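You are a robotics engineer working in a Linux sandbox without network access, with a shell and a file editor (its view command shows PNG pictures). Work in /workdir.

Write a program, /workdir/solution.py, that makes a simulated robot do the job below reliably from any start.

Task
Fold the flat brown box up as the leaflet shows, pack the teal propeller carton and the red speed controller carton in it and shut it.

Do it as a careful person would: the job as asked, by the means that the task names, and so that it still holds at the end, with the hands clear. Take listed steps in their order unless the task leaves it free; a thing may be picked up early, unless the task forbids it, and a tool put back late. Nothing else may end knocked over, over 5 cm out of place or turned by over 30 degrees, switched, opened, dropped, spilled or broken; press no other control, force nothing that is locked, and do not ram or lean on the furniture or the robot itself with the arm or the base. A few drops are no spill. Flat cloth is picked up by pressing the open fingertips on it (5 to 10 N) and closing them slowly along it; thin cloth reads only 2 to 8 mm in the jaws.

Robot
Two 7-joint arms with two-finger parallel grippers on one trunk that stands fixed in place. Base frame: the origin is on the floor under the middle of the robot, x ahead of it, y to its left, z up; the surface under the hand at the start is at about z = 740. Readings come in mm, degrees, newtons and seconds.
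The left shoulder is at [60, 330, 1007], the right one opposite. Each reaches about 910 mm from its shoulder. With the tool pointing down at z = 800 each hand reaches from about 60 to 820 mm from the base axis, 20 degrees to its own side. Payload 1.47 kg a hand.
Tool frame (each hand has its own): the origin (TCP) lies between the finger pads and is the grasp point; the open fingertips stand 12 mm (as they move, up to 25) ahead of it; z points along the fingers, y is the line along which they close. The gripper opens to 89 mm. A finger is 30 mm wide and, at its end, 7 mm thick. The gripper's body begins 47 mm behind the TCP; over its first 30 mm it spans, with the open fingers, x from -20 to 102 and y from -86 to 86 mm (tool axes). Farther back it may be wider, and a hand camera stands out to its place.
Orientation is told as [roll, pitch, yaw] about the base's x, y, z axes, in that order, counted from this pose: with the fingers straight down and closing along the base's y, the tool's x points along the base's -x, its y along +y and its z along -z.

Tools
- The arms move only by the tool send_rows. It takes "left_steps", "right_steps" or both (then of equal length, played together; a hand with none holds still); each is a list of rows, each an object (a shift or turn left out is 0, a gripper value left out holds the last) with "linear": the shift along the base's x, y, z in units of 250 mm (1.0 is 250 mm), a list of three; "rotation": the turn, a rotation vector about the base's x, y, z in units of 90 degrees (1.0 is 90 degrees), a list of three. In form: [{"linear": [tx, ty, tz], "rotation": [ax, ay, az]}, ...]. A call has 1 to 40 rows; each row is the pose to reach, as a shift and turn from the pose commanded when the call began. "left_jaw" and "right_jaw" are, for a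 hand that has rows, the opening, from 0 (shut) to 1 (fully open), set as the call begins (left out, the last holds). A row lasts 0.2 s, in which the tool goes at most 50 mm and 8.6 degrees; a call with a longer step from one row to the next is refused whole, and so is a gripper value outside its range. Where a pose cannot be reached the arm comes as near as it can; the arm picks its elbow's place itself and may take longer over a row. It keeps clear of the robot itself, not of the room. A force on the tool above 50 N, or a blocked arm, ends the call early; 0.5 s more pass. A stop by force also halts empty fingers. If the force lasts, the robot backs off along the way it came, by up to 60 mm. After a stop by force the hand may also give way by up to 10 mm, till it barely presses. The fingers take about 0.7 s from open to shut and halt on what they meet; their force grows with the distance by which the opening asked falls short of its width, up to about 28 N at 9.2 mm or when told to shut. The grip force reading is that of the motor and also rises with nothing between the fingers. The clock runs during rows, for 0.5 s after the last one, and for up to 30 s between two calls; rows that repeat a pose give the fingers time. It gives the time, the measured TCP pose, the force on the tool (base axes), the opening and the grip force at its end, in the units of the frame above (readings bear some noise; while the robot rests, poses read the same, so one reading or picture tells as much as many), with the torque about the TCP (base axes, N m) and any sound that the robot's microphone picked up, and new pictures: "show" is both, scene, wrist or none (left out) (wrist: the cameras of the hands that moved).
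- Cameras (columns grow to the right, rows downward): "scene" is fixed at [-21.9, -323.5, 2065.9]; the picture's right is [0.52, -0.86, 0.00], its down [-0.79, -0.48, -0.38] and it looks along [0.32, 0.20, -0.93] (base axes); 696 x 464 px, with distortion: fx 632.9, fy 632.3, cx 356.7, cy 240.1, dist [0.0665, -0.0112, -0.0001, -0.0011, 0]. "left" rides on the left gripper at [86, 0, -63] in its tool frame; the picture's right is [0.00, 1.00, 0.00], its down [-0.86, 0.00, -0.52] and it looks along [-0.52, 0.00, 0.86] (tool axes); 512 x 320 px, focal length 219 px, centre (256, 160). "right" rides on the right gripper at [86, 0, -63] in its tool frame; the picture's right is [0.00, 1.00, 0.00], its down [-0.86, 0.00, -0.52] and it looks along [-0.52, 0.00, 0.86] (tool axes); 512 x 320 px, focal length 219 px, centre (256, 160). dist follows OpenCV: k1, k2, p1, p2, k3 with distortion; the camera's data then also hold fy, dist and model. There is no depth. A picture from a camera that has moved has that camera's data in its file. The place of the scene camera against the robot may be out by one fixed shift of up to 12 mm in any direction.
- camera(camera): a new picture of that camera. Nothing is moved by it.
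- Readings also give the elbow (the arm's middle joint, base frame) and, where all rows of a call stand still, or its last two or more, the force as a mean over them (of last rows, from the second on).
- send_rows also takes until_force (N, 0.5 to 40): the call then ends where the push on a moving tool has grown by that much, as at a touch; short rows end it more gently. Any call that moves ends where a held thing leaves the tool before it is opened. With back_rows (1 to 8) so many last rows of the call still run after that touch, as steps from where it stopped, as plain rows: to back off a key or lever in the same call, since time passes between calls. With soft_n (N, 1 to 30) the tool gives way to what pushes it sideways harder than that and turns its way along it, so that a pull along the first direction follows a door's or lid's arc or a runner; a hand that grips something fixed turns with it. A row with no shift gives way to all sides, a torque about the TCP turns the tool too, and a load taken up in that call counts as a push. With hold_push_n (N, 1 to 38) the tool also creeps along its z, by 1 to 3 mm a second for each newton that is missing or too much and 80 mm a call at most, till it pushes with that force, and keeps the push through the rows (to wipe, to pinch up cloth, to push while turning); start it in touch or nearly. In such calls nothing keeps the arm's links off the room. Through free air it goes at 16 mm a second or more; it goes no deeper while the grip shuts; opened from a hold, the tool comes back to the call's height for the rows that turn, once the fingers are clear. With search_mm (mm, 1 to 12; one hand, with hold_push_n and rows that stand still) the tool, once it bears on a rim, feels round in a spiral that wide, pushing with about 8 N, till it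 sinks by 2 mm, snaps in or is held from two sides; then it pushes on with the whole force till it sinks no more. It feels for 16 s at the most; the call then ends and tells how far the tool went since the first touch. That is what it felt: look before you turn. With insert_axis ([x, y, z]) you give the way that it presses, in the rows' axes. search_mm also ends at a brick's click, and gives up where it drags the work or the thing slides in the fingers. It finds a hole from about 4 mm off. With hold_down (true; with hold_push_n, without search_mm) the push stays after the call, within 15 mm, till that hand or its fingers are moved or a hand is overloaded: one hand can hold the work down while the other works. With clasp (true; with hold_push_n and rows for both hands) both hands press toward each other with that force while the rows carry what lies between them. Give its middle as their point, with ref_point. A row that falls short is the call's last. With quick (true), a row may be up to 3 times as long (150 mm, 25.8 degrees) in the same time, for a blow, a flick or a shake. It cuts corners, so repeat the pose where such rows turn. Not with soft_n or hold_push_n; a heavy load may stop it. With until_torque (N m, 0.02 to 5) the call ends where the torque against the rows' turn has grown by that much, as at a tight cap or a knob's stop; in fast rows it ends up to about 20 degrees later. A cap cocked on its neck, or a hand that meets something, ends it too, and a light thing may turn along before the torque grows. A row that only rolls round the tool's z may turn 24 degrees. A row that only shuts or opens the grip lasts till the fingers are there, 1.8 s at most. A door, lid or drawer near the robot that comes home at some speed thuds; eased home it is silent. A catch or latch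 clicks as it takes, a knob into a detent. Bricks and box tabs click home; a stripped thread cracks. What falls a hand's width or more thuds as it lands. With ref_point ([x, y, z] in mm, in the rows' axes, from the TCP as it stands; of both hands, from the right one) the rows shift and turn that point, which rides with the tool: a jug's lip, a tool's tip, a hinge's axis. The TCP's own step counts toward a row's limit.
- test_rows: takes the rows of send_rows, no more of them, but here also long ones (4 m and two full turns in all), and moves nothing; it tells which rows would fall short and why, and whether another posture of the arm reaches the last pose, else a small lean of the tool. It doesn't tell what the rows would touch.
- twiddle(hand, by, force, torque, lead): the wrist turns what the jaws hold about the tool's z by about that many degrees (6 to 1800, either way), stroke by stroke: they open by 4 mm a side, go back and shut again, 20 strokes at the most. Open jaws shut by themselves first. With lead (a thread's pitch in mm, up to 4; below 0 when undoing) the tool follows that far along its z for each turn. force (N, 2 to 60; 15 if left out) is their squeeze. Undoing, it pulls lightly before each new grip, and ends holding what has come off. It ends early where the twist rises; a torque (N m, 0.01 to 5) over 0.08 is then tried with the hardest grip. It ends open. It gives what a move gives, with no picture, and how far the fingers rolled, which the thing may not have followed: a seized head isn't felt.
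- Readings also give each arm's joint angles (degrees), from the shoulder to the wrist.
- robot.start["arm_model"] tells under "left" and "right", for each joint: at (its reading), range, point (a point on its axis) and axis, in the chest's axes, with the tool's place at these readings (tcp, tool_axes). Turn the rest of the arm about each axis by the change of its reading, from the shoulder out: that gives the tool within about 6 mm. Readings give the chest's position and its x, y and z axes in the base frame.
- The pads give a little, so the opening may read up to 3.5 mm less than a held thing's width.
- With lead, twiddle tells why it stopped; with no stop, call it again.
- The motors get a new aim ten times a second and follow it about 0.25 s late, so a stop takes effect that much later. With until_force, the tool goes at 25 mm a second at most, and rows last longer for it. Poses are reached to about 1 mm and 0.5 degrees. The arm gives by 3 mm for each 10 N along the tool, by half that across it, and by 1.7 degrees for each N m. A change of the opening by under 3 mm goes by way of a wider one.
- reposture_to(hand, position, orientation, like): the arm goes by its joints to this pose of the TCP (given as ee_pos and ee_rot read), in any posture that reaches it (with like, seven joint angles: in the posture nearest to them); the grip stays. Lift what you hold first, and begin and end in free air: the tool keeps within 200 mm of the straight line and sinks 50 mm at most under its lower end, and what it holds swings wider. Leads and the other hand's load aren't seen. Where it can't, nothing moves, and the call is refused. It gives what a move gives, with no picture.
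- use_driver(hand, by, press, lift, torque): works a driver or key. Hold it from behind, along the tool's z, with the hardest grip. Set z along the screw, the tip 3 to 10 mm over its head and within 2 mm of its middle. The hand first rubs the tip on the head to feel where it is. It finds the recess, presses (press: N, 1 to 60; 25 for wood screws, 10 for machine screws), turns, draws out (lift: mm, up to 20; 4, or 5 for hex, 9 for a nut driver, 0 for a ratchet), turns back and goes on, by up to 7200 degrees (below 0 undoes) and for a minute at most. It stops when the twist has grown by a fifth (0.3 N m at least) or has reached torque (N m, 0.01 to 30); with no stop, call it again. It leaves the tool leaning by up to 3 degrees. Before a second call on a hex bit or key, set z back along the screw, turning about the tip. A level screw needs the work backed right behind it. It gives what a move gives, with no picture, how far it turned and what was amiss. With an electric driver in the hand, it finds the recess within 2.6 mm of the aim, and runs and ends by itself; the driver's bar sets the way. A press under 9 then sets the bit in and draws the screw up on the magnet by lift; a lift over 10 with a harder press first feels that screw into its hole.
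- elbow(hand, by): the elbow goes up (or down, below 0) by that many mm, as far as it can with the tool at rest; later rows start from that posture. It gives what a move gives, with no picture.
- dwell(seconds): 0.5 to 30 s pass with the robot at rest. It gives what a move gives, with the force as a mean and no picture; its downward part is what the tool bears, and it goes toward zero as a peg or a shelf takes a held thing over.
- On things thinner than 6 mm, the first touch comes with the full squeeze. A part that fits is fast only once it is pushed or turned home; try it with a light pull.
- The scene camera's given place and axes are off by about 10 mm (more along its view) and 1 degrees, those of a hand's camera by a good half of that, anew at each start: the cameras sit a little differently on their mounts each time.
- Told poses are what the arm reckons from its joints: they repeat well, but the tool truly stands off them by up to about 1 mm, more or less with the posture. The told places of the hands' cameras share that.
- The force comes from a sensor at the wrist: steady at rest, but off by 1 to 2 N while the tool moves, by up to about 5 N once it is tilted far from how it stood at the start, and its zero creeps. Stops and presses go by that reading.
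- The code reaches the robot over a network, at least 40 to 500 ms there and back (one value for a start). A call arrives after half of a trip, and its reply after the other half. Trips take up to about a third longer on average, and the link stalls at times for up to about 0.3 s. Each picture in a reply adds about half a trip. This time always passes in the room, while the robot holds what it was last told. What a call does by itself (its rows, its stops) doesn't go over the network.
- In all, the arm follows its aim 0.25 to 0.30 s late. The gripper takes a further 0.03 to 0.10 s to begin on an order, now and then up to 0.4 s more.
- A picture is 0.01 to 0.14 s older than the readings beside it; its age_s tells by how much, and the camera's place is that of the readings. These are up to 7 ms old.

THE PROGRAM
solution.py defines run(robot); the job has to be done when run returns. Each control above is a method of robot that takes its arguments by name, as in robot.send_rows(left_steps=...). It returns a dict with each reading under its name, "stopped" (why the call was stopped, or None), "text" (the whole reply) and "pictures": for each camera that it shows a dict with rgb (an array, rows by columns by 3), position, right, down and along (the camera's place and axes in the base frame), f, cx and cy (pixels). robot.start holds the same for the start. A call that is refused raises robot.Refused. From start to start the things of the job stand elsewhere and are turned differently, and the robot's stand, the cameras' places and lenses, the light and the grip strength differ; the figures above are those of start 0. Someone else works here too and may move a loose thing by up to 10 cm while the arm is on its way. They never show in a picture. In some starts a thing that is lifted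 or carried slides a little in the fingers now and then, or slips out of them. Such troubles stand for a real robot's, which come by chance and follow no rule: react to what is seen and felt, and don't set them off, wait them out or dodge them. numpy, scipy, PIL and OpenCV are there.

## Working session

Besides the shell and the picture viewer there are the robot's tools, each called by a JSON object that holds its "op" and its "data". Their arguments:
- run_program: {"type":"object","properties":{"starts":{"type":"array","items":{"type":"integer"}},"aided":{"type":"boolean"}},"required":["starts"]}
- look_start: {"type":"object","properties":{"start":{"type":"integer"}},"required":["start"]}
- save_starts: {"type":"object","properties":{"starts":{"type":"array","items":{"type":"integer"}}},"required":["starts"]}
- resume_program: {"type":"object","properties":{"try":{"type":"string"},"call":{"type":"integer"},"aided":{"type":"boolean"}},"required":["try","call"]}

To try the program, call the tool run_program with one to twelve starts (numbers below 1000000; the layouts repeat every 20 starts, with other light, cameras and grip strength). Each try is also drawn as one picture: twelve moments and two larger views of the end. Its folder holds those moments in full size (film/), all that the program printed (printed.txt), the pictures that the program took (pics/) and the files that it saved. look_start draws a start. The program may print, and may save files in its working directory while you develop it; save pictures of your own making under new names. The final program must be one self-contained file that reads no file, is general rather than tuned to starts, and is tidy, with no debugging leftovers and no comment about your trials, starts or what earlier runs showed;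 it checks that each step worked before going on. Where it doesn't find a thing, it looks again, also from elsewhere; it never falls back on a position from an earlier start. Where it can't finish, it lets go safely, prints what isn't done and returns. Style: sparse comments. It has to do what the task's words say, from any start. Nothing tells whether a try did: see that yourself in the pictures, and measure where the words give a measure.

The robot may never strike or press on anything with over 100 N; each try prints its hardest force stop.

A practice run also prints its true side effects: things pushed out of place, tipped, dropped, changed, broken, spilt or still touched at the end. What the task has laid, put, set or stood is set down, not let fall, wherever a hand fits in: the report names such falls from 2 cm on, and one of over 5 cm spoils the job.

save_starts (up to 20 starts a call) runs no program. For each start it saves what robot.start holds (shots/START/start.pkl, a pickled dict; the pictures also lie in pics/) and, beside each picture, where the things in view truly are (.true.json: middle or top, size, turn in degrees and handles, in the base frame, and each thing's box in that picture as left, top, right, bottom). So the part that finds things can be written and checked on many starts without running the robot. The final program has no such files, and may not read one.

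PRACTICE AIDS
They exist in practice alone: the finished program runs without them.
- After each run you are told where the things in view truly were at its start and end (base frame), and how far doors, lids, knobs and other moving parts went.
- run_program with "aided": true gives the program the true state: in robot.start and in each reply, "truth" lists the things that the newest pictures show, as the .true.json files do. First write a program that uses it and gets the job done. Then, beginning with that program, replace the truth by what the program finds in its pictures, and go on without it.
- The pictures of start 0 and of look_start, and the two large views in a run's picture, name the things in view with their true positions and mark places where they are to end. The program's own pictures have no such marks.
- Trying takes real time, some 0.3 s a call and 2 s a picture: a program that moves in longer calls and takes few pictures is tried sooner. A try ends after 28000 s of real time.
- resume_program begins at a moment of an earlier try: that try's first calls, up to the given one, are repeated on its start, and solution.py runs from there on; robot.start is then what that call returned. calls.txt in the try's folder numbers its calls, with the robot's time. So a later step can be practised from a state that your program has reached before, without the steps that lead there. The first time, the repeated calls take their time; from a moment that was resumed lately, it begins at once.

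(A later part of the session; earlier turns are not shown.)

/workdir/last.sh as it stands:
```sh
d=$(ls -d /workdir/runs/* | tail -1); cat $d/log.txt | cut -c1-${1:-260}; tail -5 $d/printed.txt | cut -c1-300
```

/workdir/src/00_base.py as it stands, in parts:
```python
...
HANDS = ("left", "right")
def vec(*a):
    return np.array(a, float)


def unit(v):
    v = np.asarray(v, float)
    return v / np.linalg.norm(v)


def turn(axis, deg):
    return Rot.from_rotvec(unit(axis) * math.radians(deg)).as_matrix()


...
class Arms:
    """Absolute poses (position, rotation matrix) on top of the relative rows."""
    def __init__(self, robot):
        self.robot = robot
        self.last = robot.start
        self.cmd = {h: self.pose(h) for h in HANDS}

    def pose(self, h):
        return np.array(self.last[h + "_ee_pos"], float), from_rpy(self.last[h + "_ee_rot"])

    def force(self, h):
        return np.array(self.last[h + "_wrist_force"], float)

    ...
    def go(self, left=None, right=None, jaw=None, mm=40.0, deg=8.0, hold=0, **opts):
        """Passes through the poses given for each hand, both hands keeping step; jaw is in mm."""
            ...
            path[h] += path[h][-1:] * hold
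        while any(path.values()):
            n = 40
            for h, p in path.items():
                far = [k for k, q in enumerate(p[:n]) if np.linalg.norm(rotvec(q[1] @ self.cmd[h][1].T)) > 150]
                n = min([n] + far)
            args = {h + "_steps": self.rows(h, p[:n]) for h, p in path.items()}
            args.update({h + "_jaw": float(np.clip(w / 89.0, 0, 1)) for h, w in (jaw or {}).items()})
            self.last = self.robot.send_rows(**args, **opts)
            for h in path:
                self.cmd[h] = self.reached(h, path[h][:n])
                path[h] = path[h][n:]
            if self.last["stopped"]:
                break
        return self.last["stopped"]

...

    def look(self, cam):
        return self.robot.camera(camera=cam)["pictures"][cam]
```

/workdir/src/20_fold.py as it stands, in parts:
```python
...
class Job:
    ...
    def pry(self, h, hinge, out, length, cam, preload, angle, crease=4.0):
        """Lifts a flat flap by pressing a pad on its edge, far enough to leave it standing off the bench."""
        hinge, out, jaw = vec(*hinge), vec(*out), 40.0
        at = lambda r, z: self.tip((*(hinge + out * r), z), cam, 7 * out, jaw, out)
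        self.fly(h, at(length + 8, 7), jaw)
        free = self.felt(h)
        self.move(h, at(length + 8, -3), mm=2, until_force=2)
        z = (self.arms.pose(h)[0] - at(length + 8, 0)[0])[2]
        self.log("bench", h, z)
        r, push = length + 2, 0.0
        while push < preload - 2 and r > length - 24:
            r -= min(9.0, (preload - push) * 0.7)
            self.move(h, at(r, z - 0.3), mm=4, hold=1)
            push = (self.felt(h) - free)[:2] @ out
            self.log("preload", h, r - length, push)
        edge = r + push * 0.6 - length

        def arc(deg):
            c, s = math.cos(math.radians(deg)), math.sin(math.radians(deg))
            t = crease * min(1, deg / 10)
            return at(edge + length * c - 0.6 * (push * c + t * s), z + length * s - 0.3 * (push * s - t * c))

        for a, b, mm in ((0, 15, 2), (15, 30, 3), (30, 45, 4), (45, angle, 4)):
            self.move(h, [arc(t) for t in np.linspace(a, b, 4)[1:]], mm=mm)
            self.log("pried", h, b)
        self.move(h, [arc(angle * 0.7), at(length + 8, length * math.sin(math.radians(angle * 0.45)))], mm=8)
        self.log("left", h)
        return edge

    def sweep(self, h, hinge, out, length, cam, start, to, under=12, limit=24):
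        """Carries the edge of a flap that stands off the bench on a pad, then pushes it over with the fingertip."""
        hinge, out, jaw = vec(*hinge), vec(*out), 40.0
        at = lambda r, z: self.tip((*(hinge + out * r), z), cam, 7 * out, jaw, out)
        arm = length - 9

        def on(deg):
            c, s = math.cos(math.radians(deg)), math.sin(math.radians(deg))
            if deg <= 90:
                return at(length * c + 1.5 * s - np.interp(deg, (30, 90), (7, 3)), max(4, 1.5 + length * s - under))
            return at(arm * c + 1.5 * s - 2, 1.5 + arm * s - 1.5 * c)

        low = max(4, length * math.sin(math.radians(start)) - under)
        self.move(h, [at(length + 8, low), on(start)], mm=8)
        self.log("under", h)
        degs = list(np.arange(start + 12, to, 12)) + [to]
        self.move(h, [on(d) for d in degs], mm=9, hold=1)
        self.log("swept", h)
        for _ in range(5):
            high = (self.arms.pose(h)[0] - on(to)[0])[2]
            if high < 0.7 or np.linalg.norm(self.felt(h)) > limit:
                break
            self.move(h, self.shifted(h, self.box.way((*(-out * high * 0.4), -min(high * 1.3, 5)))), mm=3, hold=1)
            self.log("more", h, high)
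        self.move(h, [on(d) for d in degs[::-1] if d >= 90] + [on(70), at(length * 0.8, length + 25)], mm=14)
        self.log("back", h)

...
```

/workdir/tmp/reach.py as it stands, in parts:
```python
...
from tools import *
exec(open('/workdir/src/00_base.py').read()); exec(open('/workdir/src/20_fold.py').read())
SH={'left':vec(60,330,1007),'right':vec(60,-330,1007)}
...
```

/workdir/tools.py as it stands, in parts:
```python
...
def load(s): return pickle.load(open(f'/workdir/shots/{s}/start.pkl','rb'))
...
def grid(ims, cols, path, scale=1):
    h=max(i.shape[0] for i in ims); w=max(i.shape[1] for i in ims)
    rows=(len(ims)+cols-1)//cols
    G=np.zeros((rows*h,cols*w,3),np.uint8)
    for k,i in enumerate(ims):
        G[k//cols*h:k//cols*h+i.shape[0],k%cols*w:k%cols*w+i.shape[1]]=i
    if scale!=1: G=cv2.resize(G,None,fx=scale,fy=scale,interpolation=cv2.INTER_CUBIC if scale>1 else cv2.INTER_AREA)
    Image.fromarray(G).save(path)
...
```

```bash
cd /workdir && python3 -c "
from tools import *
ims=[load(s)['pictures']['left']['rgb'] for s in (0,1,4,5,6,7,8,10,13,14,16,18)]
grid(ims,3,'tmp/a.png')
for s in range(20):
    d=load(s); print(s,d['left_ee_pos'],d['left_ee_rot'],d['right_ee_pos'],d['right_ee_rot'],d['pictures']['left']['f'],d['pictures']['right']['f'],d['pictures']['left']['rgb'].shape[:2],[k for k in d['pictures']['left'] if k not in ('rgb','position','right','down','along','f','cx','cy')])
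"
```

```text
0 [378.3, 101.1, 1069.4] [0.0, 0.0, 0.1] [403.5, -226.7, 1044.7] [0.0, 0.0, 0.0] 218.6 218.6 (320, 512) ['age_s']
1 [421.1, 192.4, 1046.8] [0.0, 0.0, 0.1] [401.8, -229.4, 1066.4] [0.0, 0.0, 0.0] 218.6 218.6 (320, 512) ['age_s']
2 [280.7, 664.3, 989.5] [0.0, 0.0, 0.0] [451.9, -102.0, 999.5] [0.0, 0.0, 0.0] 218.6 218.6 (320, 512) ['age_s']
3 [456.5, 276.9, 975.7] [0.0, 0.0, 0.1] [365.9, -139.6, 1081.0] [0.0, 0.0, 0.0] 218.6 218.6 (320, 512) ['age_s']
4 [430.5, 170.2, 1010.9] [0.0, 0.0, 0.1] [572.8, -270.8, 1006.7] [0.0, 0.0, 0.0] 218.6 218.6 (320, 512) ['age_s']
5 [469.1, 255.4, 1015.1] [0.0, -0.1, 0.1] [489.4, -123.2, 1027.9] [0.0, 0.0, -0.1] 218.6 218.6 (320, 512) ['age_s']
6 [386.2, 255.3, 1072.3] [-0.1, 0.0, 0.0] [441.9, -137.9, 1031.9] [0.0, 0.0, 0.0] 218.6 218.6 (320, 512) ['age_s']
7 [430.7, 169.7, 1055.6] [0.0, 0.0, 0.0] [405.8, -221.5, 1057.9] [0.0, -0.1, 0.0] 218.6 218.6 (320, 512) ['age_s']
8 [433.1, 164.5, 1074.8] [0.0, 0.0, 0.0] [410.2, -214.4, 1047.0] [0.0, 0.0, 0.0] 218.6 218.6 (320, 512) ['age_s']
9 [477.1, 241.6, 1005.2] [-0.2, -0.1, 0.1] [546.3, -251.3, 997.3] [0.0, 0.1, 0.2] 218.6 218.6 (320, 512) ['age_s']
10 [400.7, 353.2, 1037.9] [0.0, 0.0, 0.0] [461.4, -36.1, 993.7] [0.0, 0.0, 0.1] 218.6 218.6 (320, 512) ['age_s']
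11 [415.2, 204.8, 1015.5] [0.0, 0.0, 0.1] [441.4, -141.0, 1013.8] [0.0, -0.1, 0.1] 218.6 218.6 (320, 512) ['age_s']
12 [490.2, 244.9, 1010.3] [0.0, 0.0, 0.0] [445.5, -126.1, 1004.1] [0.0, 0.0, 0.0] 218.6 218.6 (320, 512) ['age_s']
13 [414.6, 205.6, 1029.7] [0.0, 0.0, 0.1] [414.0, -206.6, 1027.6] [0.0, 0.0, 0.0] 218.6 218.6 (320, 512) ['age_s']
14 [391.6, 246.7, 1074.8] [0.0, -0.1, 0.0] [450.5, -106.3, 1012.0] [0.0, 0.0, 0.0] 218.6 218.6 (320, 512) ['age_s']
15 [482.5, 94.5, 1076.3] [0.1, -0.1, -0.1] [389.9, -249.0, 1050.6] [0.1, 0.0, 0.0] 218.6 218.6 (320, 512) ['age_s']
16 [447.6, 302.4, 1020.8] [0.0, 0.0, 0.0] [455.3, -85.7, 1033.1] [0.1, -0.1, -0.2] 218.6 218.6 (320, 512) ['age_s']
17 [463.0, 266.3, 979.8] [0.0, -0.1, 0.0] [445.7, -121.2, 995.4] [-0.1, 0.1, 0.2] 218.6 218.6 (320, 512) ['age_s']
18 [426.8, 178.7, 1005.7] [0.0, 0.0, 0.1] [431.4, -168.5, 1065.3] [-0.1, -0.1, -0.1] 218.6 218.6 (320, 512) ['age_s']
19 [548.6, 349.1, 1033.8] [0.0, -0.1, 0.1] [442.3, -135.5, 1056.1] [0.0, -0.1, 0.1] 218.6 218.6 (320, 512) ['age_s']
```

View /workdir/tmp/a.png

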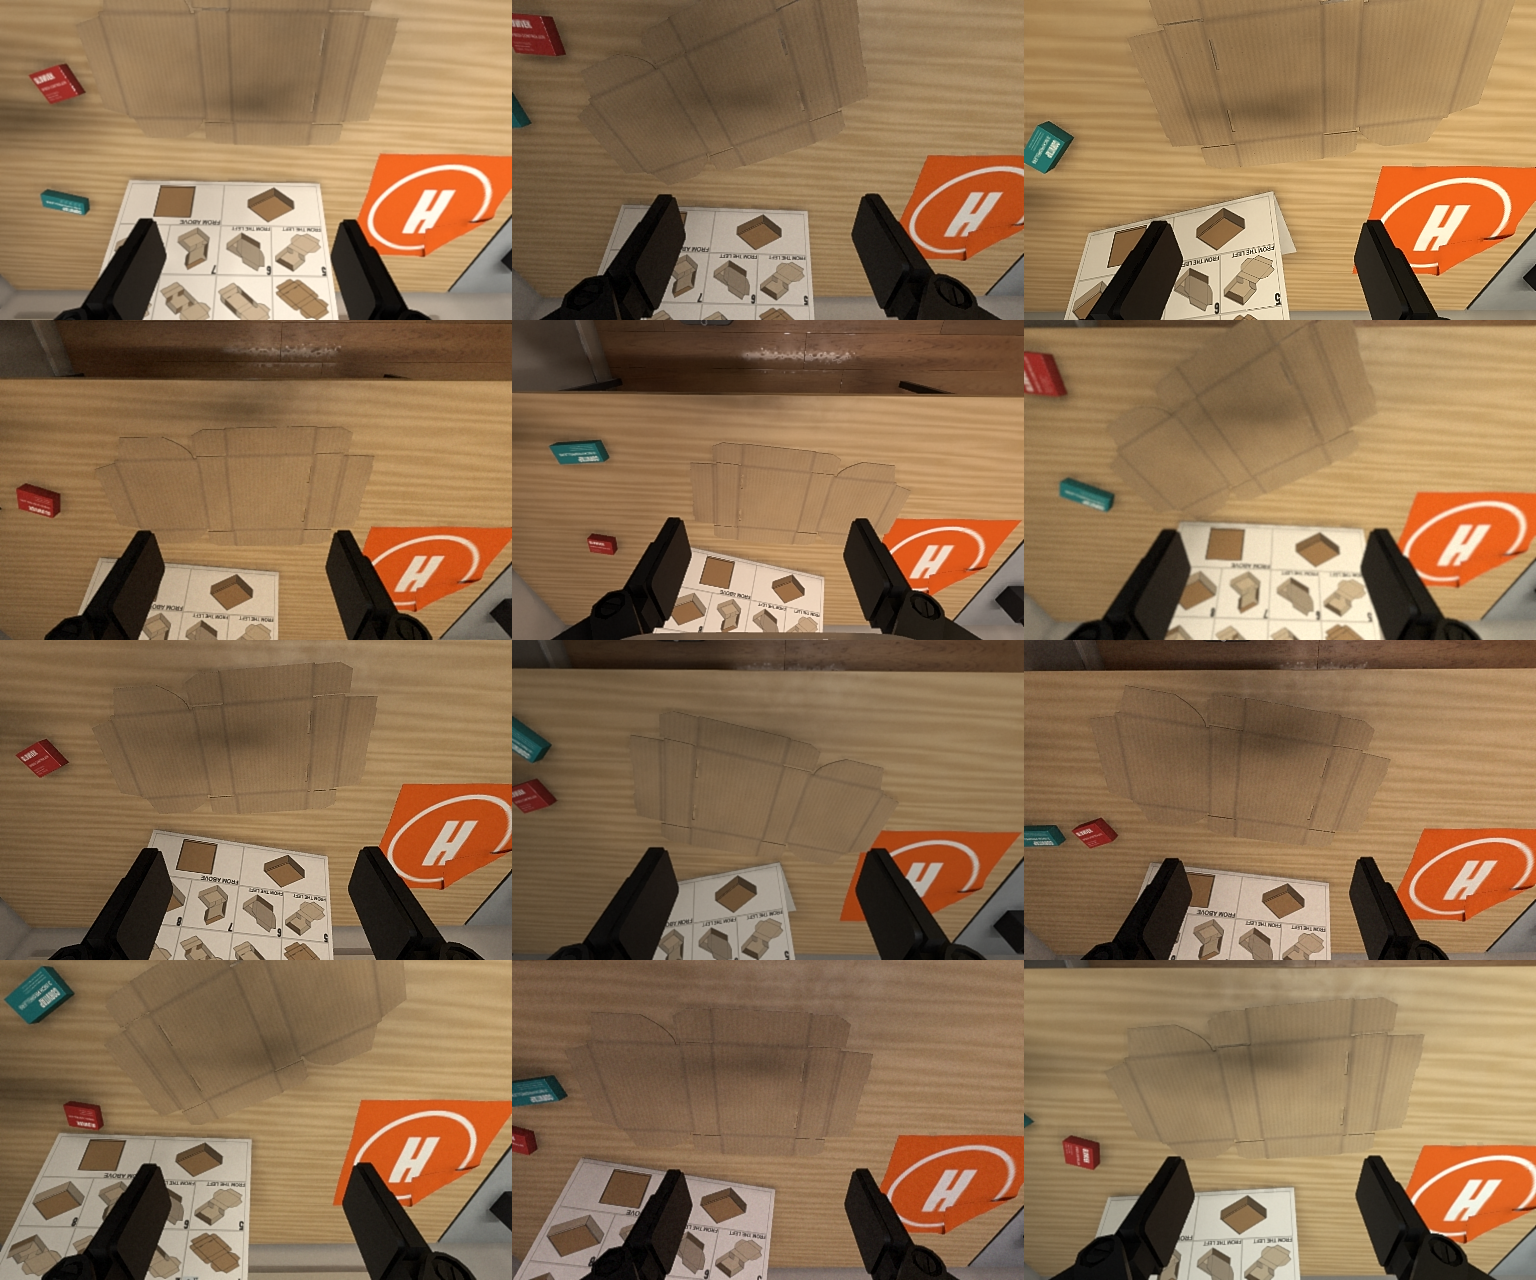

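```bash
cd /workdir && mkdir -p old && cp src/20_fold.py old/20_fold_v1.py && cp src/exp.py old/exp_lid.py && cat > src/05_shape.py <<'EOF'
class Unfinished(Exception):
    pass


# The blank in its own frame (mm): u across, v toward the lid, the origin in the middle of the base.
CARD = 3.0
SIDE, EAR, WALL = 86.5, 73.3, 49.5
FRONT, ROLL, FRONT_END = -76.5, -129.0, -178.0
BACK, LID, FLAP, LID_END = 76.4, 125.5, 268.5, 308.5
WING, WING_DEPTH = 82.0, 41.0
RIM = 52.0
HALF = [(82, -178), (82, -131), (136, -130), (136, 130), (84, 131), (110, 142), (123, 175), (123, 250),
        (82, 268), (65, 308.5)]
OUTLINE = np.array(HALF + [(-u, v) for u, v in HALF[::-1]], float)
CARTONS = {"teal": (90.0, 40.0, 20.0), "red": (58.0, 50.0, 20.0)}


def along(deg):
    return vec(math.cos(math.radians(deg)), math.sin(math.radians(deg)))


def on_lid(total, d=FLAP - LID):
    """Where the point d along the lid is (v, z) when the lid has been pushed round by total degrees."""
    wall = np.interp(total, (0, 30, 100, 180), (0, 25, 88, 90))
    return vec(BACK, CARD / 2) + (LID - BACK) * along(wall) + d * along(total)


class Frame:
    """A frame on the bench; for the box, u points away from the robot and v toward the lid."""

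    def __init__(self, origin, v):
        self.origin = np.array(origin, float)
        v = unit([v[0], v[1], 0])
        u = np.cross(v, Z)
        self.axes = np.column_stack([u if u[0] > 0 else -u, v, Z])

    def point(self, p):
        p = np.asarray(p, float)
        return self.origin + p @ self.axes[:, :p.shape[-1]].T

    def way(self, d):
        return self.axes[:, :len(d)] @ np.asarray(d, float)

    def local(self, p):
        return (np.asarray(p, float) - self.origin) @ self.axes

    def skew(self):
        return math.degrees(math.atan2(self.axes[1, 0], self.axes[0, 0]))


def gap(a, b):
    """The distance between the convex hulls of two sets of points on the bench; below 0 if they overlap."""
    hull = cv2.convexHull((a[:, None, :2] - b[None, :, :2]).reshape(-1, 2).astype(np.float32))
    return -cv2.pointPolygonTest(hull, (0.0, 0.0), True)


class Carton:
    """A carton lying with its length along frame's v; size is length, width, height."""

    def __init__(self, frame, size):
        self.frame, self.size = frame, size

    def corners(self):
        return self.frame.point(np.array([(-1, -1), (1, -1), (1, 1), (-1, 1)]) * (self.size[1] / 2, self.size[0] / 2))
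EOF
cat > src/20_hands.py <<'EOF'
def reach(jaw):
    """How far the fingertips stand ahead of the TCP at this opening."""
    return math.sqrt(55.0 ** 2 - (jaw / 2 - 9) ** 2) - 29.8


def attitude(cam, lean=(0, 0, 0)):
    """Fingers down, the camera toward cam, the wrist leant toward lean by its length in degrees."""
    x = unit([cam[0], cam[1], 0])
    R = np.column_stack([x, np.cross(-Z, x), -Z])
    deg = np.linalg.norm(lean)
    return turn(np.cross(Z, lean), deg) @ R if deg > 1e-6 else R


def split(h, R):
    """The inverse of attitude: the yaw within what this wrist can turn, and the lean."""
    axis = np.cross(Z, -R[:, 2])
    s = np.linalg.norm(axis)
    deg = math.degrees(math.atan2(s, -R[2, 2]))
    lean = np.cross(axis, Z) / s * deg if s > 1e-6 else np.zeros(3)
    x = (turn(axis, -deg) @ R if s > 1e-6 else R)[:, 0]
    low = -35 if h == "left" else -325
    return (math.degrees(math.atan2(-x[1], -x[0])) - low) % 360 + low, lean


def other(h):
    return "left" if h == "right" else "right"


class Hands:
    """Moves of the fingertips, given in the box's frame."""

    def __init__(self, robot):
        self.robot = robot
        self.arms = Arms(robot)
        self.jaw = {h: self.arms.width(h) for h in HANDS}
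        self.pressing = set()
        self.table = 740.0
        self.box = None

    def move(self, h, way=None, jaw=None, **opts):
        if jaw is not None:
            self.jaw[h] = jaw
        return self.arms.go(**{h: way}, jaw=None if jaw is None else {h: jaw}, **opts)

    def shifted(self, h, d):
        return self.arms.cmd[h][0] + d, self.arms.cmd[h][1]

    def route(self, h, goal, over):
        (p0, R0), (p1, R1) = self.arms.cmd[h], goal
        z = self.table + over
        a, b = vec(p0[0], p0[1], max(p0[2], z)), vec(p1[0], p1[1], max(p1[2], z))
        (y0, l0), (y1, l1) = split(h, R0), split(h, R1)
        n = max(1, math.ceil(abs(y1 - y0) / 45))
        way = [(a, R0)]
        for s in np.arange(1, n + 1) / n:
            way.append((a + (b - a) * s, attitude(turn(Z, y0 + (y1 - y0) * s) @ -X, l0 + (l1 - l0) * s)))
        return way + [goal]

    def elbow_in(self, h):
        """Keeps the elbow over the bench, away from the walls."""
        if abs(self.arms.last[h + "_elbow"][1]) > (400 if h == "right" else 520):
            self.arms.last = self.robot.elbow(hand=h, by=150)

    def fly(self, h, goal, jaw=None, over=110):
        self.let_go(h)
        self.elbow_in(h)
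        way = self.route(h, goal, over)
        if jaw is not None and abs(jaw - self.jaw[h]) > 1 and way[0][0][2] > self.arms.cmd[h][0][2] + 1:
            self.move(h, way.pop(0))
        why = self.move(h, way, jaw)
        if not why and np.linalg.norm(self.arms.pose(h)[0] - goal[0]) > 1.5:
            self.arms.cmd[h] = self.arms.pose(h)
            why = self.move(h, goal)
        if why or np.linalg.norm(self.arms.pose(h)[0] - goal[0]) > 6:
            self.log("fly", h, self.arms.last["text"][-400:], self.arms.last[h + "_joint angles"], goal[0])
            raise Unfinished(f"the {h} hand did not get to its place")

    def tip(self, p, cam, lean=(0, 0), jaw=0.0, pad=None, frame=None):
        """The pose with the fingertips' middle at p, or the tip of the pad on the side given."""
        frame = frame or self.box
        R = attitude(frame.way(cam), frame.way(lean))
        q = frame.point(p) - reach(jaw) * R[:, 2]
        if pad is not None:
            q -= np.sign(R[:, 1] @ frame.way(pad)) * R[:, 1] * jaw / 2
        return q, R

    def felt(self, h):
        return self.arms.force(h) @ self.box.axes

    def above(self, h, pose):
        return (self.arms.pose(h)[0] - pose[0])[2]

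    def end_of(self, h):
        """+1 for the hand at the lid's end of the box, -1 for the hand at its front."""
        return 1 if (self.box.axes[1, 1] > 0) == (h == "left") else -1

    def hand_at(self, end):
        return "left" if self.end_of("left") == end else "right"

    def press(self, h, at, z, give, push, start=11):
        """Feels for the surface expected at height z under the shut fingers and keeps pressing on it."""
        self.fly(h, at(z + start), jaw=0, over=max(110, z + start + 40))
        if start > 12:
            self.move(h, at(z + 8), mm=6)
        met = self.move(h, at(z - 5), mm=2.5, until_force=3)
        off = self.above(h, at(z))
        self.log("touch", h, off)
        if not met or abs(off) > 5:
            self.move(h, self.shifted(h, 60 * Z))
            return False
        self.move(h, self.shifted(h, self.box.way((0, give, -push * 0.35))), mm=4)
        self.move(h, self.arms.cmd[h], hold=4, hold_push_n=push, hold_down=True)
        self.arms.cmd[h] = self.arms.pose(h)
        self.pressing.add(h)
        self.log("hold", h)
        return self.felt(h)[2] > push / 2

    def let_go(self, h):
        if h in self.pressing:
            self.pressing.discard(h)
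            self.move(h, [self.shifted(h, 15 * Z), self.shifted(h, 100 * Z)], mm=20)
            self.arms.cmd[h] = self.arms.pose(h)
EOF
cat > src/40_job.py <<'EOF'
class Job(Sight):
    # ---- making room ----

    def plan_place(self):
        """Where both hands can reach all of the blank: clear of the bench's edge, or well over it."""
        x = min(self.edge + 165, self.limit - 195)
        if x < self.edge + 152 or x > 500:
            x = self.edge + 102
        most = np.interp(x, (420, 460, 500, 540), (235, 200, 160, 115))
        y = self.box.origin[1]
        if self.end_of("left") == 1:
            return Frame((x, np.clip(y, 50, min(most, 120)), self.table), Y)
        for carton in self.cartons.values():
            if abs(carton.frame.origin[0] - x) < 170:
                y = max(y, carton.corners()[:, 1].max() + LID_END + 52)
        return Frame((x, np.clip(y, min(130, most), most), self.table), -Y)

    def make_room(self, place):
        taken = np.vstack([f.point(OUTLINE) for f in (self.box, place)])
        for name in sorted(CARTONS, key=lambda n: self.cartons[n].frame.origin[1]):
            for _ in range(3):
                carton = self.cartons[name]
                if gap(carton.corners(), taken) > 42:
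                    break
                rest = [c.corners() for n, c in self.cartons.items() if n != name]
                here = carton.frame.origin
                spots = [vec(x, y, here[2]) for x in np.arange(self.edge + 90, min(self.limit - 90, 660), 15)
                         for y in np.arange(-380, -100, 15)]
                for spot in sorted(spots, key=lambda s: np.linalg.norm(s - here)):
                    there = carton.corners() + spot - here
                    if gap(there, taken) > 58 and all(gap(there, c) > 40 for c in rest):
                        break
                else:
                    raise Unfinished("there is no room for the box")
                clear = all(gap(np.vstack([there, carton.corners()]), c) > 25 for c in rest)
                if self.pick(name):
                    lift = (8 if clear else 30) * Z
                    self.move("right", [self.shifted("right", lift), self.shifted("right", lift + spot - here)], mm=25)
                    self.set_down(lift[2])
                self.find_carton(name, spot)

    def shove(self, start, way, path, jaw):
        """Pushes the blank by its edge at start, first toward way, through the frames in path."""
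        start, way = vec(*start), vec(*way)
        middle = self.box.point(start)
        h = "left" if middle[1] + path[-1].point(start)[1] > 0 else "right"
        self.park(other(h))
        cam = way if self.box.way(way) @ (3, 1 if h == "left" else -1, 0) > 0 else -way
        lean = 0.0
        if abs(way[0]) > 0.5 and self.box.way(way)[0] < 0:
            lean = 18.0
        c, s = along(lean)
        at = lambda f, back, z: self.tip((*(start - way * (15 * c + back)), z + 15 * s * (lean > 0)), cam, lean * way, jaw, frame=f)
        self.fly(h, at(self.box, 14, 8), jaw)
        met = self.move(h, at(self.box, 14, -2), mm=2, until_force=2)
        z = self.above(h, at(self.box, 14, 0)) + 0.7 if met else 0.5
        self.log("bench", h, z)
        if z < 2.5:
            self.move(h, [at(self.box, 14, z)] + [at(f, 0, z) for f in [self.box] + path], mm=12, hold=1)
            self.move(h, at(path[-1], 6, z + 2), mm=10)
        self.log("shoved", h)
        self.move(h, self.shifted(h, 70 * Z))

    def square_up(self, place):
        """Pushes the blank to its place, one end after the other while it is askew."""
        ends = ((-90.0, SIDE + WALL), (212.0, WING + WING_DEPTH))
        for _ in range(9):
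            box = self.box
            need = [place.origin[0] - box.point((0, v))[0] for v, _ in ends]
            dx, dy = (place.origin - box.origin)[:2]
            print("square", dx, dy, box.skew(), need)
            if abs(box.skew()) > 3.5:
                k = int(np.argmax(np.abs(need)))
                if need[k] > 0 > need[1 - k] + 10:
                    k = 1 - k
                (v, half), pivot = ends[k], box.point((0, ends[1 - k][0]))
                arm = box.point((0, v)) - pivot
                sweep = math.asin(np.clip((arm[0] + need[k]) / np.linalg.norm(arm), -0.7, 0.7)) - math.asin(unit(arm)[0])
                turns = [turn(Z, -math.degrees(sweep) * np.sign(arm[1]) * s) for s in (0.33, 0.67, 1)]
                path = [Frame(pivot + T @ (box.origin - pivot), T @ box.axes[:, 1]) for T in turns]
                self.shove((-np.sign(need[k]) * half, v), (np.sign(need[k]), 0), path, 0)
            elif abs(dx) > 9:
                self.shove((-np.sign(dx) * (SIDE + WALL), 60), (np.sign(dx), 0), [Frame(box.origin + dx * X, place.axes[:, 1])], 80)
            elif abs(dy) > 15:
                way = np.sign(box.axes[1, 1] * dy)
                self.shove((0, FRONT_END - 3 if way > 0 else LID_END), (0, way), [place], 80)
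            else:
                return
            self.find_blank()
        raise Unfinished("the blank could not be pushed to where both hands reach it")

    # ---- holding ----

    def hold(self, h, spot):
        """One hand presses the box down at a place v on the card, or on the front wall; the other one looks."""
        e, eye = self.end_of(h), other(h)
        for _ in range(3):
            self.track(eye)
            if spot == "wall":
                held = self.press(h, lambda z: self.tip((0, -79, z), (0, -1), (0, -25)), RIM, -4, 28)
            else:
                start = 70 if spot > LID else 11
                held = self.press(h, lambda z: self.tip((0, spot, z), (1, 0), (0, 30 * e)), CARD, 5 * e, 30, start)
            if held:
                if spot != "wall" and spot > LID:
                    self.stage = "lid"
                return self.track(eye)
            self.stand_by(h)
        raise Unfinished("the box could not be held down")

    # ---- folding ----

    def pry(self, h, hinge, out, length, cam, angle, preload=14.0):
        """Lifts a flat flap by pressing a pad on its edge, far enough to leave it standing off the bench."""
        hinge, out, jaw = vec(*hinge), vec(*out), 40.0
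        at = lambda r, z: self.tip((*(hinge + out * r), z), cam, 7 * out, jaw, out)
        self.fly(h, at(length + 8, 7), jaw)
        free = self.felt(h)
        self.move(h, at(length + 8, -3), mm=2, until_force=2)
        z = self.above(h, at(length + 8, 0))
        self.log("bench", h, z)
        r, push = length + 2, 0.0
        while push < preload - 2 and r > length - 24:
            r -= min(9.0, (preload - push) * 0.7)
            self.move(h, at(r, z - 0.3), mm=4, hold=1)
            push = (self.felt(h) - free)[:2] @ out
        self.log("preload", h, r - length, push)
        edge = r + push * 0.6 - length

        def arc(deg):
            (c, s), crease = along(deg), 4.0 * min(1, deg / 10)
            return at(edge + length * c - 0.6 * (push * c + crease * s), z + length * s - 0.3 * (push * s - crease * c))

        for a, b, mm in ((0, 15, 2), (15, 30, 3), (30, angle, 4)):
            self.move(h, [arc(t) for t in np.linspace(a, b, 5)[1:]], mm=mm)
        borne = np.linalg.norm(self.felt(h) - free)
        self.log("pried", h, borne)
        self.move(h, [arc(angle * 0.7), at(length + 8, length * along(angle * 0.45)[1])], mm=8)
        return borne > 5

    def sweep(self, h, hinge, out, length, cam, to, limit=20.0):
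        """Carries the edge of a flap that stands off the bench on a pad, then pushes it over with the fingertip."""
        hinge, out, jaw = vec(*hinge), vec(*out), 40.0
        at = lambda r, z: self.tip((*(hinge + out * r), z), cam, 7 * out, jaw, out)
        arm = length - 9

        def on(deg):
            c, s = along(deg)
            if deg <= 90:
                return at(length * c + 1.5 * s - np.interp(deg, (30, 90), (7, 3)), max(4, length * s - 10.5))
            return at(arm * c + 1.5 * s - 2, 1.5 + arm * s - 1.5 * c)

        self.fly(h, at(length + 8, 5), jaw, over=90)
        free = self.felt(h)
        degs = list(np.arange(22, to, 12)) + [to]
        self.move(h, [on(d) for d in degs], mm=9, hold=1)
        for _ in range(5):
            high = self.above(h, on(to))
            if high < 0.7 or np.linalg.norm(self.felt(h) - free) > limit - 3:
                break
            self.move(h, self.shifted(h, self.box.way((*(-out * high * 0.4), -min(high * 1.3, 5)))), mm=3, hold=1)
        borne = np.linalg.norm(self.felt(h) - free)
        self.log("swept", h, borne)
        self.move(h, [on(d) for d in degs[::-1] if d >= 90] + [on(70), at(length * 0.8, length + 30)], mm=14)
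        self.log("back", h)
        return borne > 1.5

    def fold(self, h, what, pry_at, sweep_at, out, length, cam, to):
        """Folds a flat flap far past upright, so that it springs back to about where it belongs."""
        for preload in (14, 17, 20):
            self.pry(h, pry_at, out, length, cam, 52, preload)
            self.track(h)
            if self.sweep(h, sweep_at, out, length, cam, to):
                return
        raise Unfinished(f"{what} could not be folded up")

    def sides(self):
        e = self.end_of("left")
        self.hold("right", -16 * e)
        for s in (1, -1):
            self.fold("left", "a side", (s * SIDE, 10 * e), (s * SIDE, 30 * e), (s, 0), WALL, (0, e), 163)
            self.stage = "side" if s > 0 else "sides"

    def ear(self, h, s):
        """Pushes an ear inward and pinches it against its side wall."""
        e = self.end_of(h)
        at = lambda du, dv, z=16, jaw=0: self.tip((s * (SIDE + du), e * (EAR + dv), z), (0, e), jaw=jaw)
        self.fly(h, at(42, 32), 0)
        self.move(h, [at(0, 36), at(-12, 34)], mm=10)
        self.log("ear1", h)
        self.move(h, at(-10, 26, jaw=60), jaw=60, hold=2)
        self.move(h, [at(-10, -5, jaw=60), at(-3, -32, jaw=60)], mm=8)
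        self.move(h, at(-1.5, -32, jaw=10), jaw=0, hold=5)
        pinched = self.arms.width(h)
        self.move(h, at(-3, -32, jaw=18), jaw=18, hold=1)
        self.move(h, at(-3, -32, 80, jaw=18), mm=15)
        self.log("ear", h, pinched)
        return pinched > 5.5

    def ears(self):
        for h in HANDS:
            if h == "right":
                self.hold("left", 40 if self.end_of("left") == 1 else -16)
            for s in (1, -1):
                for _ in range(3):
                    self.track(h)
                    if self.ear(h, s):
                        break
                else:
                    raise Unfinished("an ear could not be folded in")
        self.stage = "ears"

    def front(self):
        h = self.hand_at(-1)
        if other(h) not in self.pressing:
            self.hold(other(h), 40)
        for preload in (14, 17, 20):
            self.track(h)
            if self.pry(h, (0, ROLL), (0, -1), 49, (1, 0), 65, preload):
                break
        else:
            raise Unfinished("the front wall could not be lifted")
        self.track(h)
        at = lambda v, z: self.tip((0, v, z), (1, 0), (0, -10), 40, (0, -1))
        self.fly(h, at(-185, 8), 40)
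        self.move(h, [at(*p) for p in ((-168, 8), (-160, 20), (-150, 35), (-135, 52), (-115, 68), (-95, 78), (-76, 82), (-60, 80))], mm=6, hold=1)
        self.log("carried", h)
        self.move(h, [at(-100, 85), at(-150, 80), at(-160, 110)], mm=15)
        self.log("rest", h)
        for _ in range(3):
            if self.roll(h):
                self.stage = "tray"
                return
        raise Unfinished("the inner wall's tabs did not click into the base")

    def roll(self, h):
        """Rolls the inner wall over the ears and pushes it home; tells whether its tabs clicked."""
        at = lambda v, z: self.tip((0, v, z), (1, 0))
        self.fly(h, at(-165, 60), 0, over=125)
        self.arms.heard = []
        self.move(h, [at(*p) for p in ((-140, 60), (-115, 70), (-95, 78), (-75, 80))], mm=8)
        for p in ((-58, 78), (-46, 70), (-38, 58), (-36, 46), (-38, 34), (-44, 24), (-52, 18), (-62, 14), (-72, 12),
                  (-72, 7), (-72, 2), (-75, -2), (-78, -6), (-80, -9)):
            self.move(h, at(*p), mm=6, hold=1)
            self.log("roll", h, *p)
            if self.arms.heard.count("click") > 1 or self.felt(h)[2] > (25 if p[1] > 20 else 38):
                break
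        self.move(h, [at(-60, 16), at(-40, 30), at(-30, 60), at(-40, 120)], mm=10)
        self.log("rolled", h, self.arms.heard)
        return "click" in self.arms.heard

    def back(self):
        """Raises the back wall with the lid, then lays the lid down again for its wings and flap."""
        h = self.hand_at(1)
        self.hold(other(h), "wall")
        for preload in (14, 17, 20):
            if self.pry(h, (0, FLAP), (0, 1), LID_END - FLAP, (1, 0), 55, preload):
                break
            self.track(h)
        else:
            raise Unfinished("the lid could not be lifted")
        outer = lambda p: self.tip((0, *p), (1, 0), (0, 8), 70, (0, 1))
        inner = lambda p: self.tip((0, *p), (1, 0), (0, 0), 70, (0, -1))
        edge = lambda t: on_lid(t) + [np.interp(t, (0, 30, 55, 75, 100), k) for k in ((26, 11, 2, 1, 1), (11, 18, 8, -6, -10))]
        self.move(h, [outer((LID_END + 8, 24)), outer((LID_END + 8, 6))], jaw=70, mm=6)
        self.move(h, [outer((LID_END - 6, 6))] + [outer(edge(t)) for t in range(0, 31, 5)], mm=7)
        self.log("lifted", h)
        self.move(h, [outer(edge(t)) for t in range(35, 106, 10)], mm=15, hold=1)
        self.log("upright", h)
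        self.move(h, [outer(edge(t)) for t in range(95, 54, -10)], mm=22)
        self.log("rest", h)
        self.move(h, [inner(on_lid(t, 128) + (0, 3)) for t in range(50, -1, -10)], mm=18, hold=1)
        self.log("laid", h)
        self.move(h, [inner(on_lid(t, 128) + (-10, 10)) for t in (15, 30, 45)] + [inner((195, 200))], mm=20)
        self.log("left", h)
        self.stage = "open"

    def lid(self):
        h = self.hand_at(1)
        self.hold(other(h), 158)
        for s in (1, -1):
            self.fold(h, "a lid wing", (s * WING, 198), (s * WING, 215), (s, 0), WING_DEPTH, (0, 1), 172)
        self.track(h)
        if not self.sweep(h, (0, FLAP), (0, 1), LID_END - FLAP, (1, 0), 133):
            self.fold(h, "the lid's flap", (0, FLAP), (0, FLAP), (0, 1), LID_END - FLAP, (1, 0), 133)
        self.stand_by(h)
        self.stand_by(other(h))
        self.stage = "open"

    # ---- packing ----

    def pick(self, name):
        """Grips a carton across its width with the right hand; tells whether it is held."""
        carton = self.find_carton(name)
        f, (_, width, height) = carton.frame, carton.size
        cam = min(((0, 1), (0, -1)), key=lambda c: abs(split("right", attitude(f.way(c)))[0] + 180))
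        at = lambda z, jaw: self.tip((0, 0, z), cam, jaw=jaw, frame=f)
        self.fly("right", at(height + 25, width), min(89, width + 32), over=170)
        if self.move("right", at(3, width), mm=10):
            self.move("right", at(height + 60, width))
            return False
        self.move("right", self.arms.cmd["right"], jaw=0, hold=3)
        self.log("gripped", "right", self.arms.width("right"))
        if abs(self.arms.width("right") - width + 1.5) < 5:
            return True
        self.move("right", self.arms.cmd["right"], jaw=min(89, width + 32), hold=2)
        self.move("right", at(height + 60, width))
        return False

    def set_down(self, height):
        """Lowers the held carton, which is about this high over its place, till it stands, and lets go."""
        h, width = "right", self.arms.width("right")
        if height > 14:
            self.move(h, self.shifted(h, (12 - height) * Z), mm=12)
        self.move(h, self.shifted(h, -(min(height, 12) + 4) * Z), mm=3, until_force=4)
        self.log("down", h, width)
        self.move(h, self.shifted(h, 1.5 * Z), jaw=width + 12, hold=2)
        self.move(h, self.shifted(h, 85 * Z), mm=25)

    def pack(self):
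        h = "right"
        self.park("left")
        places = {"teal": ((32, 8), (0, -1)), "red": ((-35, 0), (1, 0))}
        for name, (spot, cam) in places.items():
            for _ in range(5):
                self.find_tray()
                if self.packed(name):
                    break
                if not self.pick(name):
                    continue
                width = self.cartons[name].size[1]
                at = lambda z: self.tip((*spot, CARD + 3 + z), cam, jaw=width)
                self.move(h, self.route(h, at(RIM + 10), 175), mm=30)
                self.log("carried", h, self.arms.width(h))
                self.set_down(RIM + 10)
            else:
                raise Unfinished(f"the {name} carton is not in the box")

    # ---- shutting ----

    def shut(self):
        back, front = self.hand_at(1), self.hand_at(-1)
        self.hold(front, "wall")

        def behind(t, d=108.0, clear=0.0):
            if t <= 90:
                p = on_lid(t)
                return self.tip((0, p[0] + 16.5 + clear, max(p[1] - 35, 12)), (0, 1))
            return self.tip((0, *(on_lid(t, d) + 1.5 * along(t - 90) + (15, 0))), (0, 1))

        def tuck(v, z):
            return self.tip((0, *(vec(v, z) - 15 * along(25))), (0, -1), (0, -25))

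        self.fly(back, behind(5, clear=22), 0, over=190)
        self.move(back, [behind(t) for t in range(10, 101, 5)], mm=15)
        self.log("upright", back)
        self.move(back, [behind(*p) for p in ((115, 90), (125, 75), (135, 60), (144, 52))], mm=7, hold=1)
        self.log("over", back)
        self.pressing.discard(front)
        self.move(front, [self.shifted(front, self.box.way(d)) for d in ((0, -5, 11), (0, -45, 30))], mm=12)
        self.arms.cmd[front] = self.arms.pose(front)
        self.arms.go(**{back: [behind(152, 47), behind(160, 44)], front: tuck(-110, 82)}, mm=4, hold=1)
        self.log("low", back)
        self.move(front, [tuck(-88, 82), tuck(-61, 78)], mm=5, hold=1)
        self.log("tucked", front)
        self.arms.go(**{back: behind(174, 44), front: tuck(-61, 65)}, mm=2.5, hold=1)
        self.log("entered", back)
        top = lambda v, z: self.tip((0, v, z), (0, -1), (0, -3))
        self.move(front, [tuck(-95, 72), tuck(-95, 108), self.tip((0, -62, 100), (0, -1), (0, -20))], mm=15)
        self.move(front, self.tip((0, -62, RIM + 12), (0, -1), (0, -20)), mm=6)
        self.log("pressed", front)
        self.move(back, [self.shifted(back, self.box.way(d)) for d in ((0, 0, 15), (0, 120, 70))], mm=20)
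        self.move(front, top(-64, RIM + 8), mm=4, deg=5)
        met = self.move(front, top(-64, RIM - 5), mm=2, until_force=8)
        self.log("home", front, self.above(front, top(-64, RIM)))
        self.move(front, top(-64, RIM + 60), mm=12)
        self.log("free", front)
        self.stage = "shut"
        return met

    def work(self):
        self.survey()
        place = self.plan_place()
        print("place", place.origin)
        self.make_room(place)
        self.square_up(place)
        self.calibrate()
        self.sides()
        self.ears()
        self.front()
        self.back()
        self.lid()
        self.pack()
        self.shut()
        self.stand_by(self.hand_at(-1))
        self.track(self.hand_at(1))
        self.track(self.hand_at(-1))
EOF
cat > src/30_sight.py <<'EOF'
class Sight(Hands):
    stage = "flat"

    def park(self, h):
        y = 430 if h == "left" else -250
        if abs(self.arms.cmd[h][0][1]) < abs(y) - 60 or self.arms.cmd[h][0][2] < self.table + 150:
            self.fly(h, (vec(420, y, self.table + 210), attitude(X)), over=170)

    def view(self, h, spot, cam, height, lean=20.0):
        """A picture of the spot from this height of the fingertips, the camera leading toward cam."""
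        cam = unit(cam)
        R = attitude(cam, -lean * cam)
        p = vec(spot[0], spot[1], self.table + height)
        p -= cam * ((R @ (86, 0, -63)) @ cam - (height + 100) * math.tan(math.radians(20 - lean)))
        self.fly(h, (p, R), 89, over=min(height, 170))
        return self.picture(h)

    def stand_by(self, h):
        e = self.end_of(h)
        high = 190 if e > 0 and self.stage == "open" else 140
        self.fly(h, self.tip((0, 185 if e > 0 else -130, high), (0, e), jaw=self.jaw[h]), over=high + 10)

    def track(self, h):
        self.stand_by(h)
        self.picture(h)
        true_locate(self)

    def survey(self):
        self.arms.last = self.robot.elbow(hand="right", by=150)
        self.arms.go(**{h: self.route(h, (vec(430, y, self.table + 280), attitude(X, -20 * X)), 280) for h, y in zip(HANDS, (200, -200))})
        self.picture("left"); self.picture("right")
        true_locate(self); true_room(self)

    def find_blank(self):
        self.park("right")
        self.view("left", self.box.point((0, 60)), X, 260)
        true_locate(self)

    def calibrate(self):
        for h in HANDS[::-1]:
            self.park(other(h))
            s = 1 if h == "left" else -1
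            for cam, lean, dy in ((-s * Y, 20, -20), (X, 20, 0), (s * Y, 0, 20)):
                self.view(h, self.box.point((0, 60)) + s * dy * Y, cam, 200, lean)
        self.stand_by("left"); self.stand_by("right")

    def find_carton(self, name, near=None):
        near = self.cartons[name].frame.origin if near is None else near
        self.view("right", near, X, 170)
        true_room(self)
        return self.cartons[name]

    def find_tray(self):
        self.view("right", self.box.point((0, 0)), X, 190)
        true_locate(self); true_room(self)

    def packed(self, name):
        return np.abs(self.box.local(self.cartons[name].frame.origin)[:2]).max() < 60
EOF
cat > src/dbg.py <<'EOF'
import pickle
SHORT={'left side':'sL','right side':'sR','left front ear':'efL','right front ear':'efR','left back ear':'ebL','right back ear':'ebR','front wall':'fw','wall top':'top','inner wall':'in','back wall':'bw','lid':'lid','left lid wing':'wL','right lid wing':'wR','lid flap':'flap'}
EDGES={(351,137):225,(425,166):285,(416,276):245,(540,258):390,(411,163):265,(624,290):430,(604,266):385,(454,142):300,(485,188):275,(470,155):315,(530,288):345,(393,163):210,(377,202):225,(502,211):305,(394,178):200,(523,57):315,(517,286):330,(429,166):275,(496,218):305,(484,307):285}
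SEEN={}; SHOTS=[]; SAID={}
def things(r): return {t['name'].replace('flat brown box ',''):t for t in r.get('truth',[])}
def angles(r):
    T=things(r); out=[]
    for k,s in SHORT.items():
        if k in T and abs(T[k]['now']-SAID.get(k,0))>=1.5: out.append(f"{s}={T[k]['now']:.0f}"); SAID[k]=T[k]['now']
    return ' '.join(out)
def true_frame(r):
    T=things(r); b=T['flat brown box']; c=vec(*b['centre']); c[2]=740
    return Frame(c,turn(Z,b['yaw'])@Y)
def notes(r): return [l[:170] for l in r['text'].split('\n') if any(w in l for w in ('short','leant','sound','click','heard','left the','slid','clear of'))]
def f1(v): return '['+' '.join(f'{x:.1f}' for x in v)+']'
def _log(self,tag,h,*more):
    r=self.arms.last; p,R=self.arms.pose(h); b=things(r).get('flat brown box')
    print(f"{r['t']:.0f}s",tag,h[0],*[f'{m:.1f}' if isinstance(m,float) else m for m in more],(r['stopped'] or '')[:7],*((f1(self.box.local(p+reach(self.arms.width(h))*R[:,2])),'F',f1(self.felt(h))) if self.box else ()),angles(r),
          *(('box',f1(self.box.local(b['centre'])[:2]),round((b['yaw']-math.degrees(math.atan2(-self.box.axes[0,1],self.box.axes[1,1]))+180)%360-180),b['tilt'] or '') if b and self.box else ()),*notes(r))
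Hands.log=_log
def _picture(self,h):
    r=self.robot.camera(camera=h); pic=r['pictures'][h]; SEEN.update(things(r))
    SHOTS.append(dict(hand=h,stage=self.stage,pic=pic,pose=self.arms.pose(h),truth=r.get('truth'),t=r['t'],pressing=set(self.pressing),guess=self.box and (self.box.origin,self.box.axes[:,1])))
    return pic
Hands.picture=_picture
def true_locate(self):
    self.box=true_frame({'truth':list(SEEN.values())})
def true_room(self):
    if not hasattr(self,'edge'):
        self.edge=EDGES[min(EDGES,key=lambda k:np.linalg.norm(self.box.origin[:2]-k))]; self.limit=self.edge+355; self.cartons={}
    for k,t in SEEN.items():
        for n in CARTONS:
            if k.startswith(n):
                a=t['yaw']+(0 if t['size'][0]>t['size'][1] else 90)
                self.cartons[n]=Carton(Frame(vec(*t['centre'])-10*Z,along(a)),CARTONS[n])
def quiet(f):
    import io,contextlib,traceback
    def g(robot):
        buf=io.StringIO(); SEEN.update(things(robot.start))
        try:
            with contextlib.redirect_stdout(buf):
                try: f(robot)
                except Exception: print(traceback.format_exc()[-700:])
        finally:
            open("log.txt","w").write(buf.getvalue()); pickle.dump(SHOTS,open("shots.pkl","wb"))
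    return g
EOF
cat > src/exp.py <<'EOF'
@quiet
def run(robot):
    Job(robot).work()
EOF
python3 - <<'EOF'
s=open('/workdir/src/00_base.py').read()
s=s.replace("""        self.cmd = {h: self.pose(h) for h in HANDS}
""","""        self.cmd = {h: self.pose(h) for h in HANDS}
        self.heard = []
""").replace("""            self.last = self.robot.send_rows(**args, **opts)
""","""            self.last = self.robot.send_rows(**args, **opts)
            for sounds in re.findall(r"heard: (.*)", self.last["text"]):
                self.heard += re.findall(r"\\w+", sounds)
""")
s=s[:s.index("\n    def look(self, cam)")]
open('/workdir/src/00_base.py','w').write(s)
EOF
rm src/20_fold.py
cat > build.sh <<'EOF'
cd /workdir; : > solution.py; for f in src/[0-9]*.py src/dbg.py src/exp.py; do cat $f >> solution.py; printf '\n\n' >> solution.py; done; python3 -m py_compile solution.py
EOF
./build.sh; grep -h "heard" runs/027_start8/log.txt | cut -c1-300
```

```text
248s go l (0, -3, -4)  [1.0 -56.2 10.3] F [-10.8 22.5 32.8] sL=89 sR=89 efL=90 efR=90 ebL=94 ebR=94 fw=90 top=81 in=100 [0.1 -1.0] 0  heard: click, click
```

{"op": "run_program", "data": {"starts": [8], "aided": true}}

```text
start 8: the program ran to its end; ended at 9 s after 4 calls; force stops 0; side effects: none; picture: runs/038_start8/film.png
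truly, at the start (base frame, mm): flat brown box middle [485.0, 188.0, 741.0], turned -176.0 degrees; teal propeller carton middle [389.0, -320.0, 750.0], turned -37.0 degrees; flat brown box inside top [485.0, 186.0, 743.0], turned -176.0 degrees; red speed controller carton middle [493.0, -232.0, 750.0], turned 114.0 degrees; flat brown box right side middle [374.0, 181.0, 741.0], turned to 0.0 degrees (shut 90.0, open 0.0); flat brown box lid flap middle [504.0, -100.0, 741.0], turned to 0.0 degrees (shut 90.0, open 0.0); flat brown box back wall middle [492.0, 87.0, 741.0], turned to -0.0 degrees (shut 90.0, open 0.0); flat brown box right back ear middle [381.0, 80.0, 741.0], turned to 0.0 degrees (shut 90.0, open 0.0); flat brown box front wall middle [479.0, 289.0, 741.0], turned to -0.0 degrees (shut 90.0, open 0.0); flat brown box right front ear middle [368.0, 283.0, 741.0], turned to -0.0 degrees (shut 90.0, open 0.0); flat brown box right lid wing middle [398.0, -19.0, 741.0], turned to 0.0 degrees (shut 90.0, open 0.0); flat brown box wall top middle [477.0, 317.0, 741.0], turned to -0.0 degrees (shut 90.0, open 0.0); flat brown box left side middle [596.0, 195.0, 741.0], turned to 0.0 degrees (shut 90.0, open 0.0); flat brown box lid middle [498.0, -9.0, 741.0], turned to 0.0 degrees (shut 90.0, open 0.0); flat brown box left back ear middle [602.0, 95.0, 741.0], turned to 0.0 degrees (shut 90.0, open 0.0); flat brown box inner wall middle [475.0, 344.0, 741.0], turned to 0.0 degrees (shut 90.0, open 0.0)
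truly, at the end (base frame, mm): flat brown box middle [485.0, 188.0, 741.0], turned -176.0 degrees; teal propeller carton middle [389.0, -320.0, 750.0], turned -37.0 degrees; flat brown box inside top [485.0, 186.0, 743.0], turned -176.0 degrees; red speed controller carton middle [493.0, -232.0, 750.0], turned 114.0 degrees; flat brown box right side middle [374.0, 181.0, 741.0], turned to 0.0 degrees (shut 90.0, open 0.0); flat brown box front wall middle [479.0, 289.0, 741.0], turned to -0.0 degrees (shut 90.0, open 0.0); flat brown box right front ear middle [368.0, 283.0, 741.0], turned to -0.0 degrees (shut 90.0, open 0.0); flat brown box lid flap middle [504.0, -100.0, 741.0], turned to 0.0 degrees (shut 90.0, open 0.0); flat brown box wall top middle [477.0, 317.0, 741.0], turned to -0.0 degrees (shut 90.0, open 0.0); flat brown box right back ear middle [381.0, 80.0, 741.0], turned to 0.0 degrees (shut 90.0, open 0.0); flat brown box back wall middle [492.0, 87.0, 741.0], turned to -0.0 degrees (shut 90.0, open 0.0); flat brown box inner wall middle [475.0, 344.0, 741.0], turned to 0.0 degrees (shut 90.0, open 0.0); flat brown box left side middle [596.0, 195.0, 741.0], turned to 0.0 degrees (shut 90.0, open 0.0); flat brown box right lid wing middle [398.0, -19.0, 741.0], turned to 0.0 degrees (shut 90.0, open 0.0); flat brown box left front ear middle [589.0, 297.0, 741.0], turned to -0.0 degrees (shut 90.0, open 0.0); flat brown box left back ear middle [602.0, 95.0, 741.0], turned to 0.0 degrees (shut 90.0, open 0.0)
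truly, parts that move: flat brown box right side turns from 90 (shut) to 0 (open) degrees: 0 at the start, 0 to 0 on the way, 0 at the end; flat brown box lid flap turns from 90 (shut) to 0 (open) degrees: 0 at the start, 0 to 0 on the way, 0 at the end; flat brown box back wall turns from 90 (shut) to 0 (open) degrees: -0 at the start, -0 to -0 on the way, -0 at the end; flat brown box right back ear turns from 90 (shut) to 0 (open) degrees: 0 at the start, 0 to 0 on the way, 0 at the end; flat brown box front wall turns from 90 (shut) to 0 (open) degrees: -0 at the start, -0 to -0 on the way, -0 at the end; flat brown box right front ear turns from 90 (shut) to 0 (open) degrees: -0 at the start, -0 to -0 on the way, -0 at the end; flat brown box right lid wing turns from 90 (shut) to 0 (open) degrees: 0 at the start, 0 to 0 on the way, 0 at the end; flat brown box wall top turns from 90 (shut) to 0 (open) degrees: -0 at the start, -0 to -0 on the way, -0 at the end
```

```bash
cd /workdir; ./last.sh 170
```

```text
e "solution.py", line 799, in g
    try: f(robot)
         ~^^^^^^^
  File "solution.py", line 808, in run
    Job(robot).work()
    ~~~~~~~~~~~~~~~^^
  File "solution.py", line 740, in work
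    self.survey()
    ~~~~~~~~~~~^^
  File "solution.py", line 329, in survey
    self.picture("left"); self.picture("right")
    ~~~~~~~~~~~~^^^^^^^^
  File "solution.py", line 780, in _picture
    SHOTS.append(dict(hand=h,stage=self.stage,pic=pic,pose=self.arms.pose(h),truth=r.get('truth'),t=r['t'],pressing=set(self.pressing),guess=self.box and (self.box.origin
                                                                                                    ~^^^^^
KeyError: 't'
```

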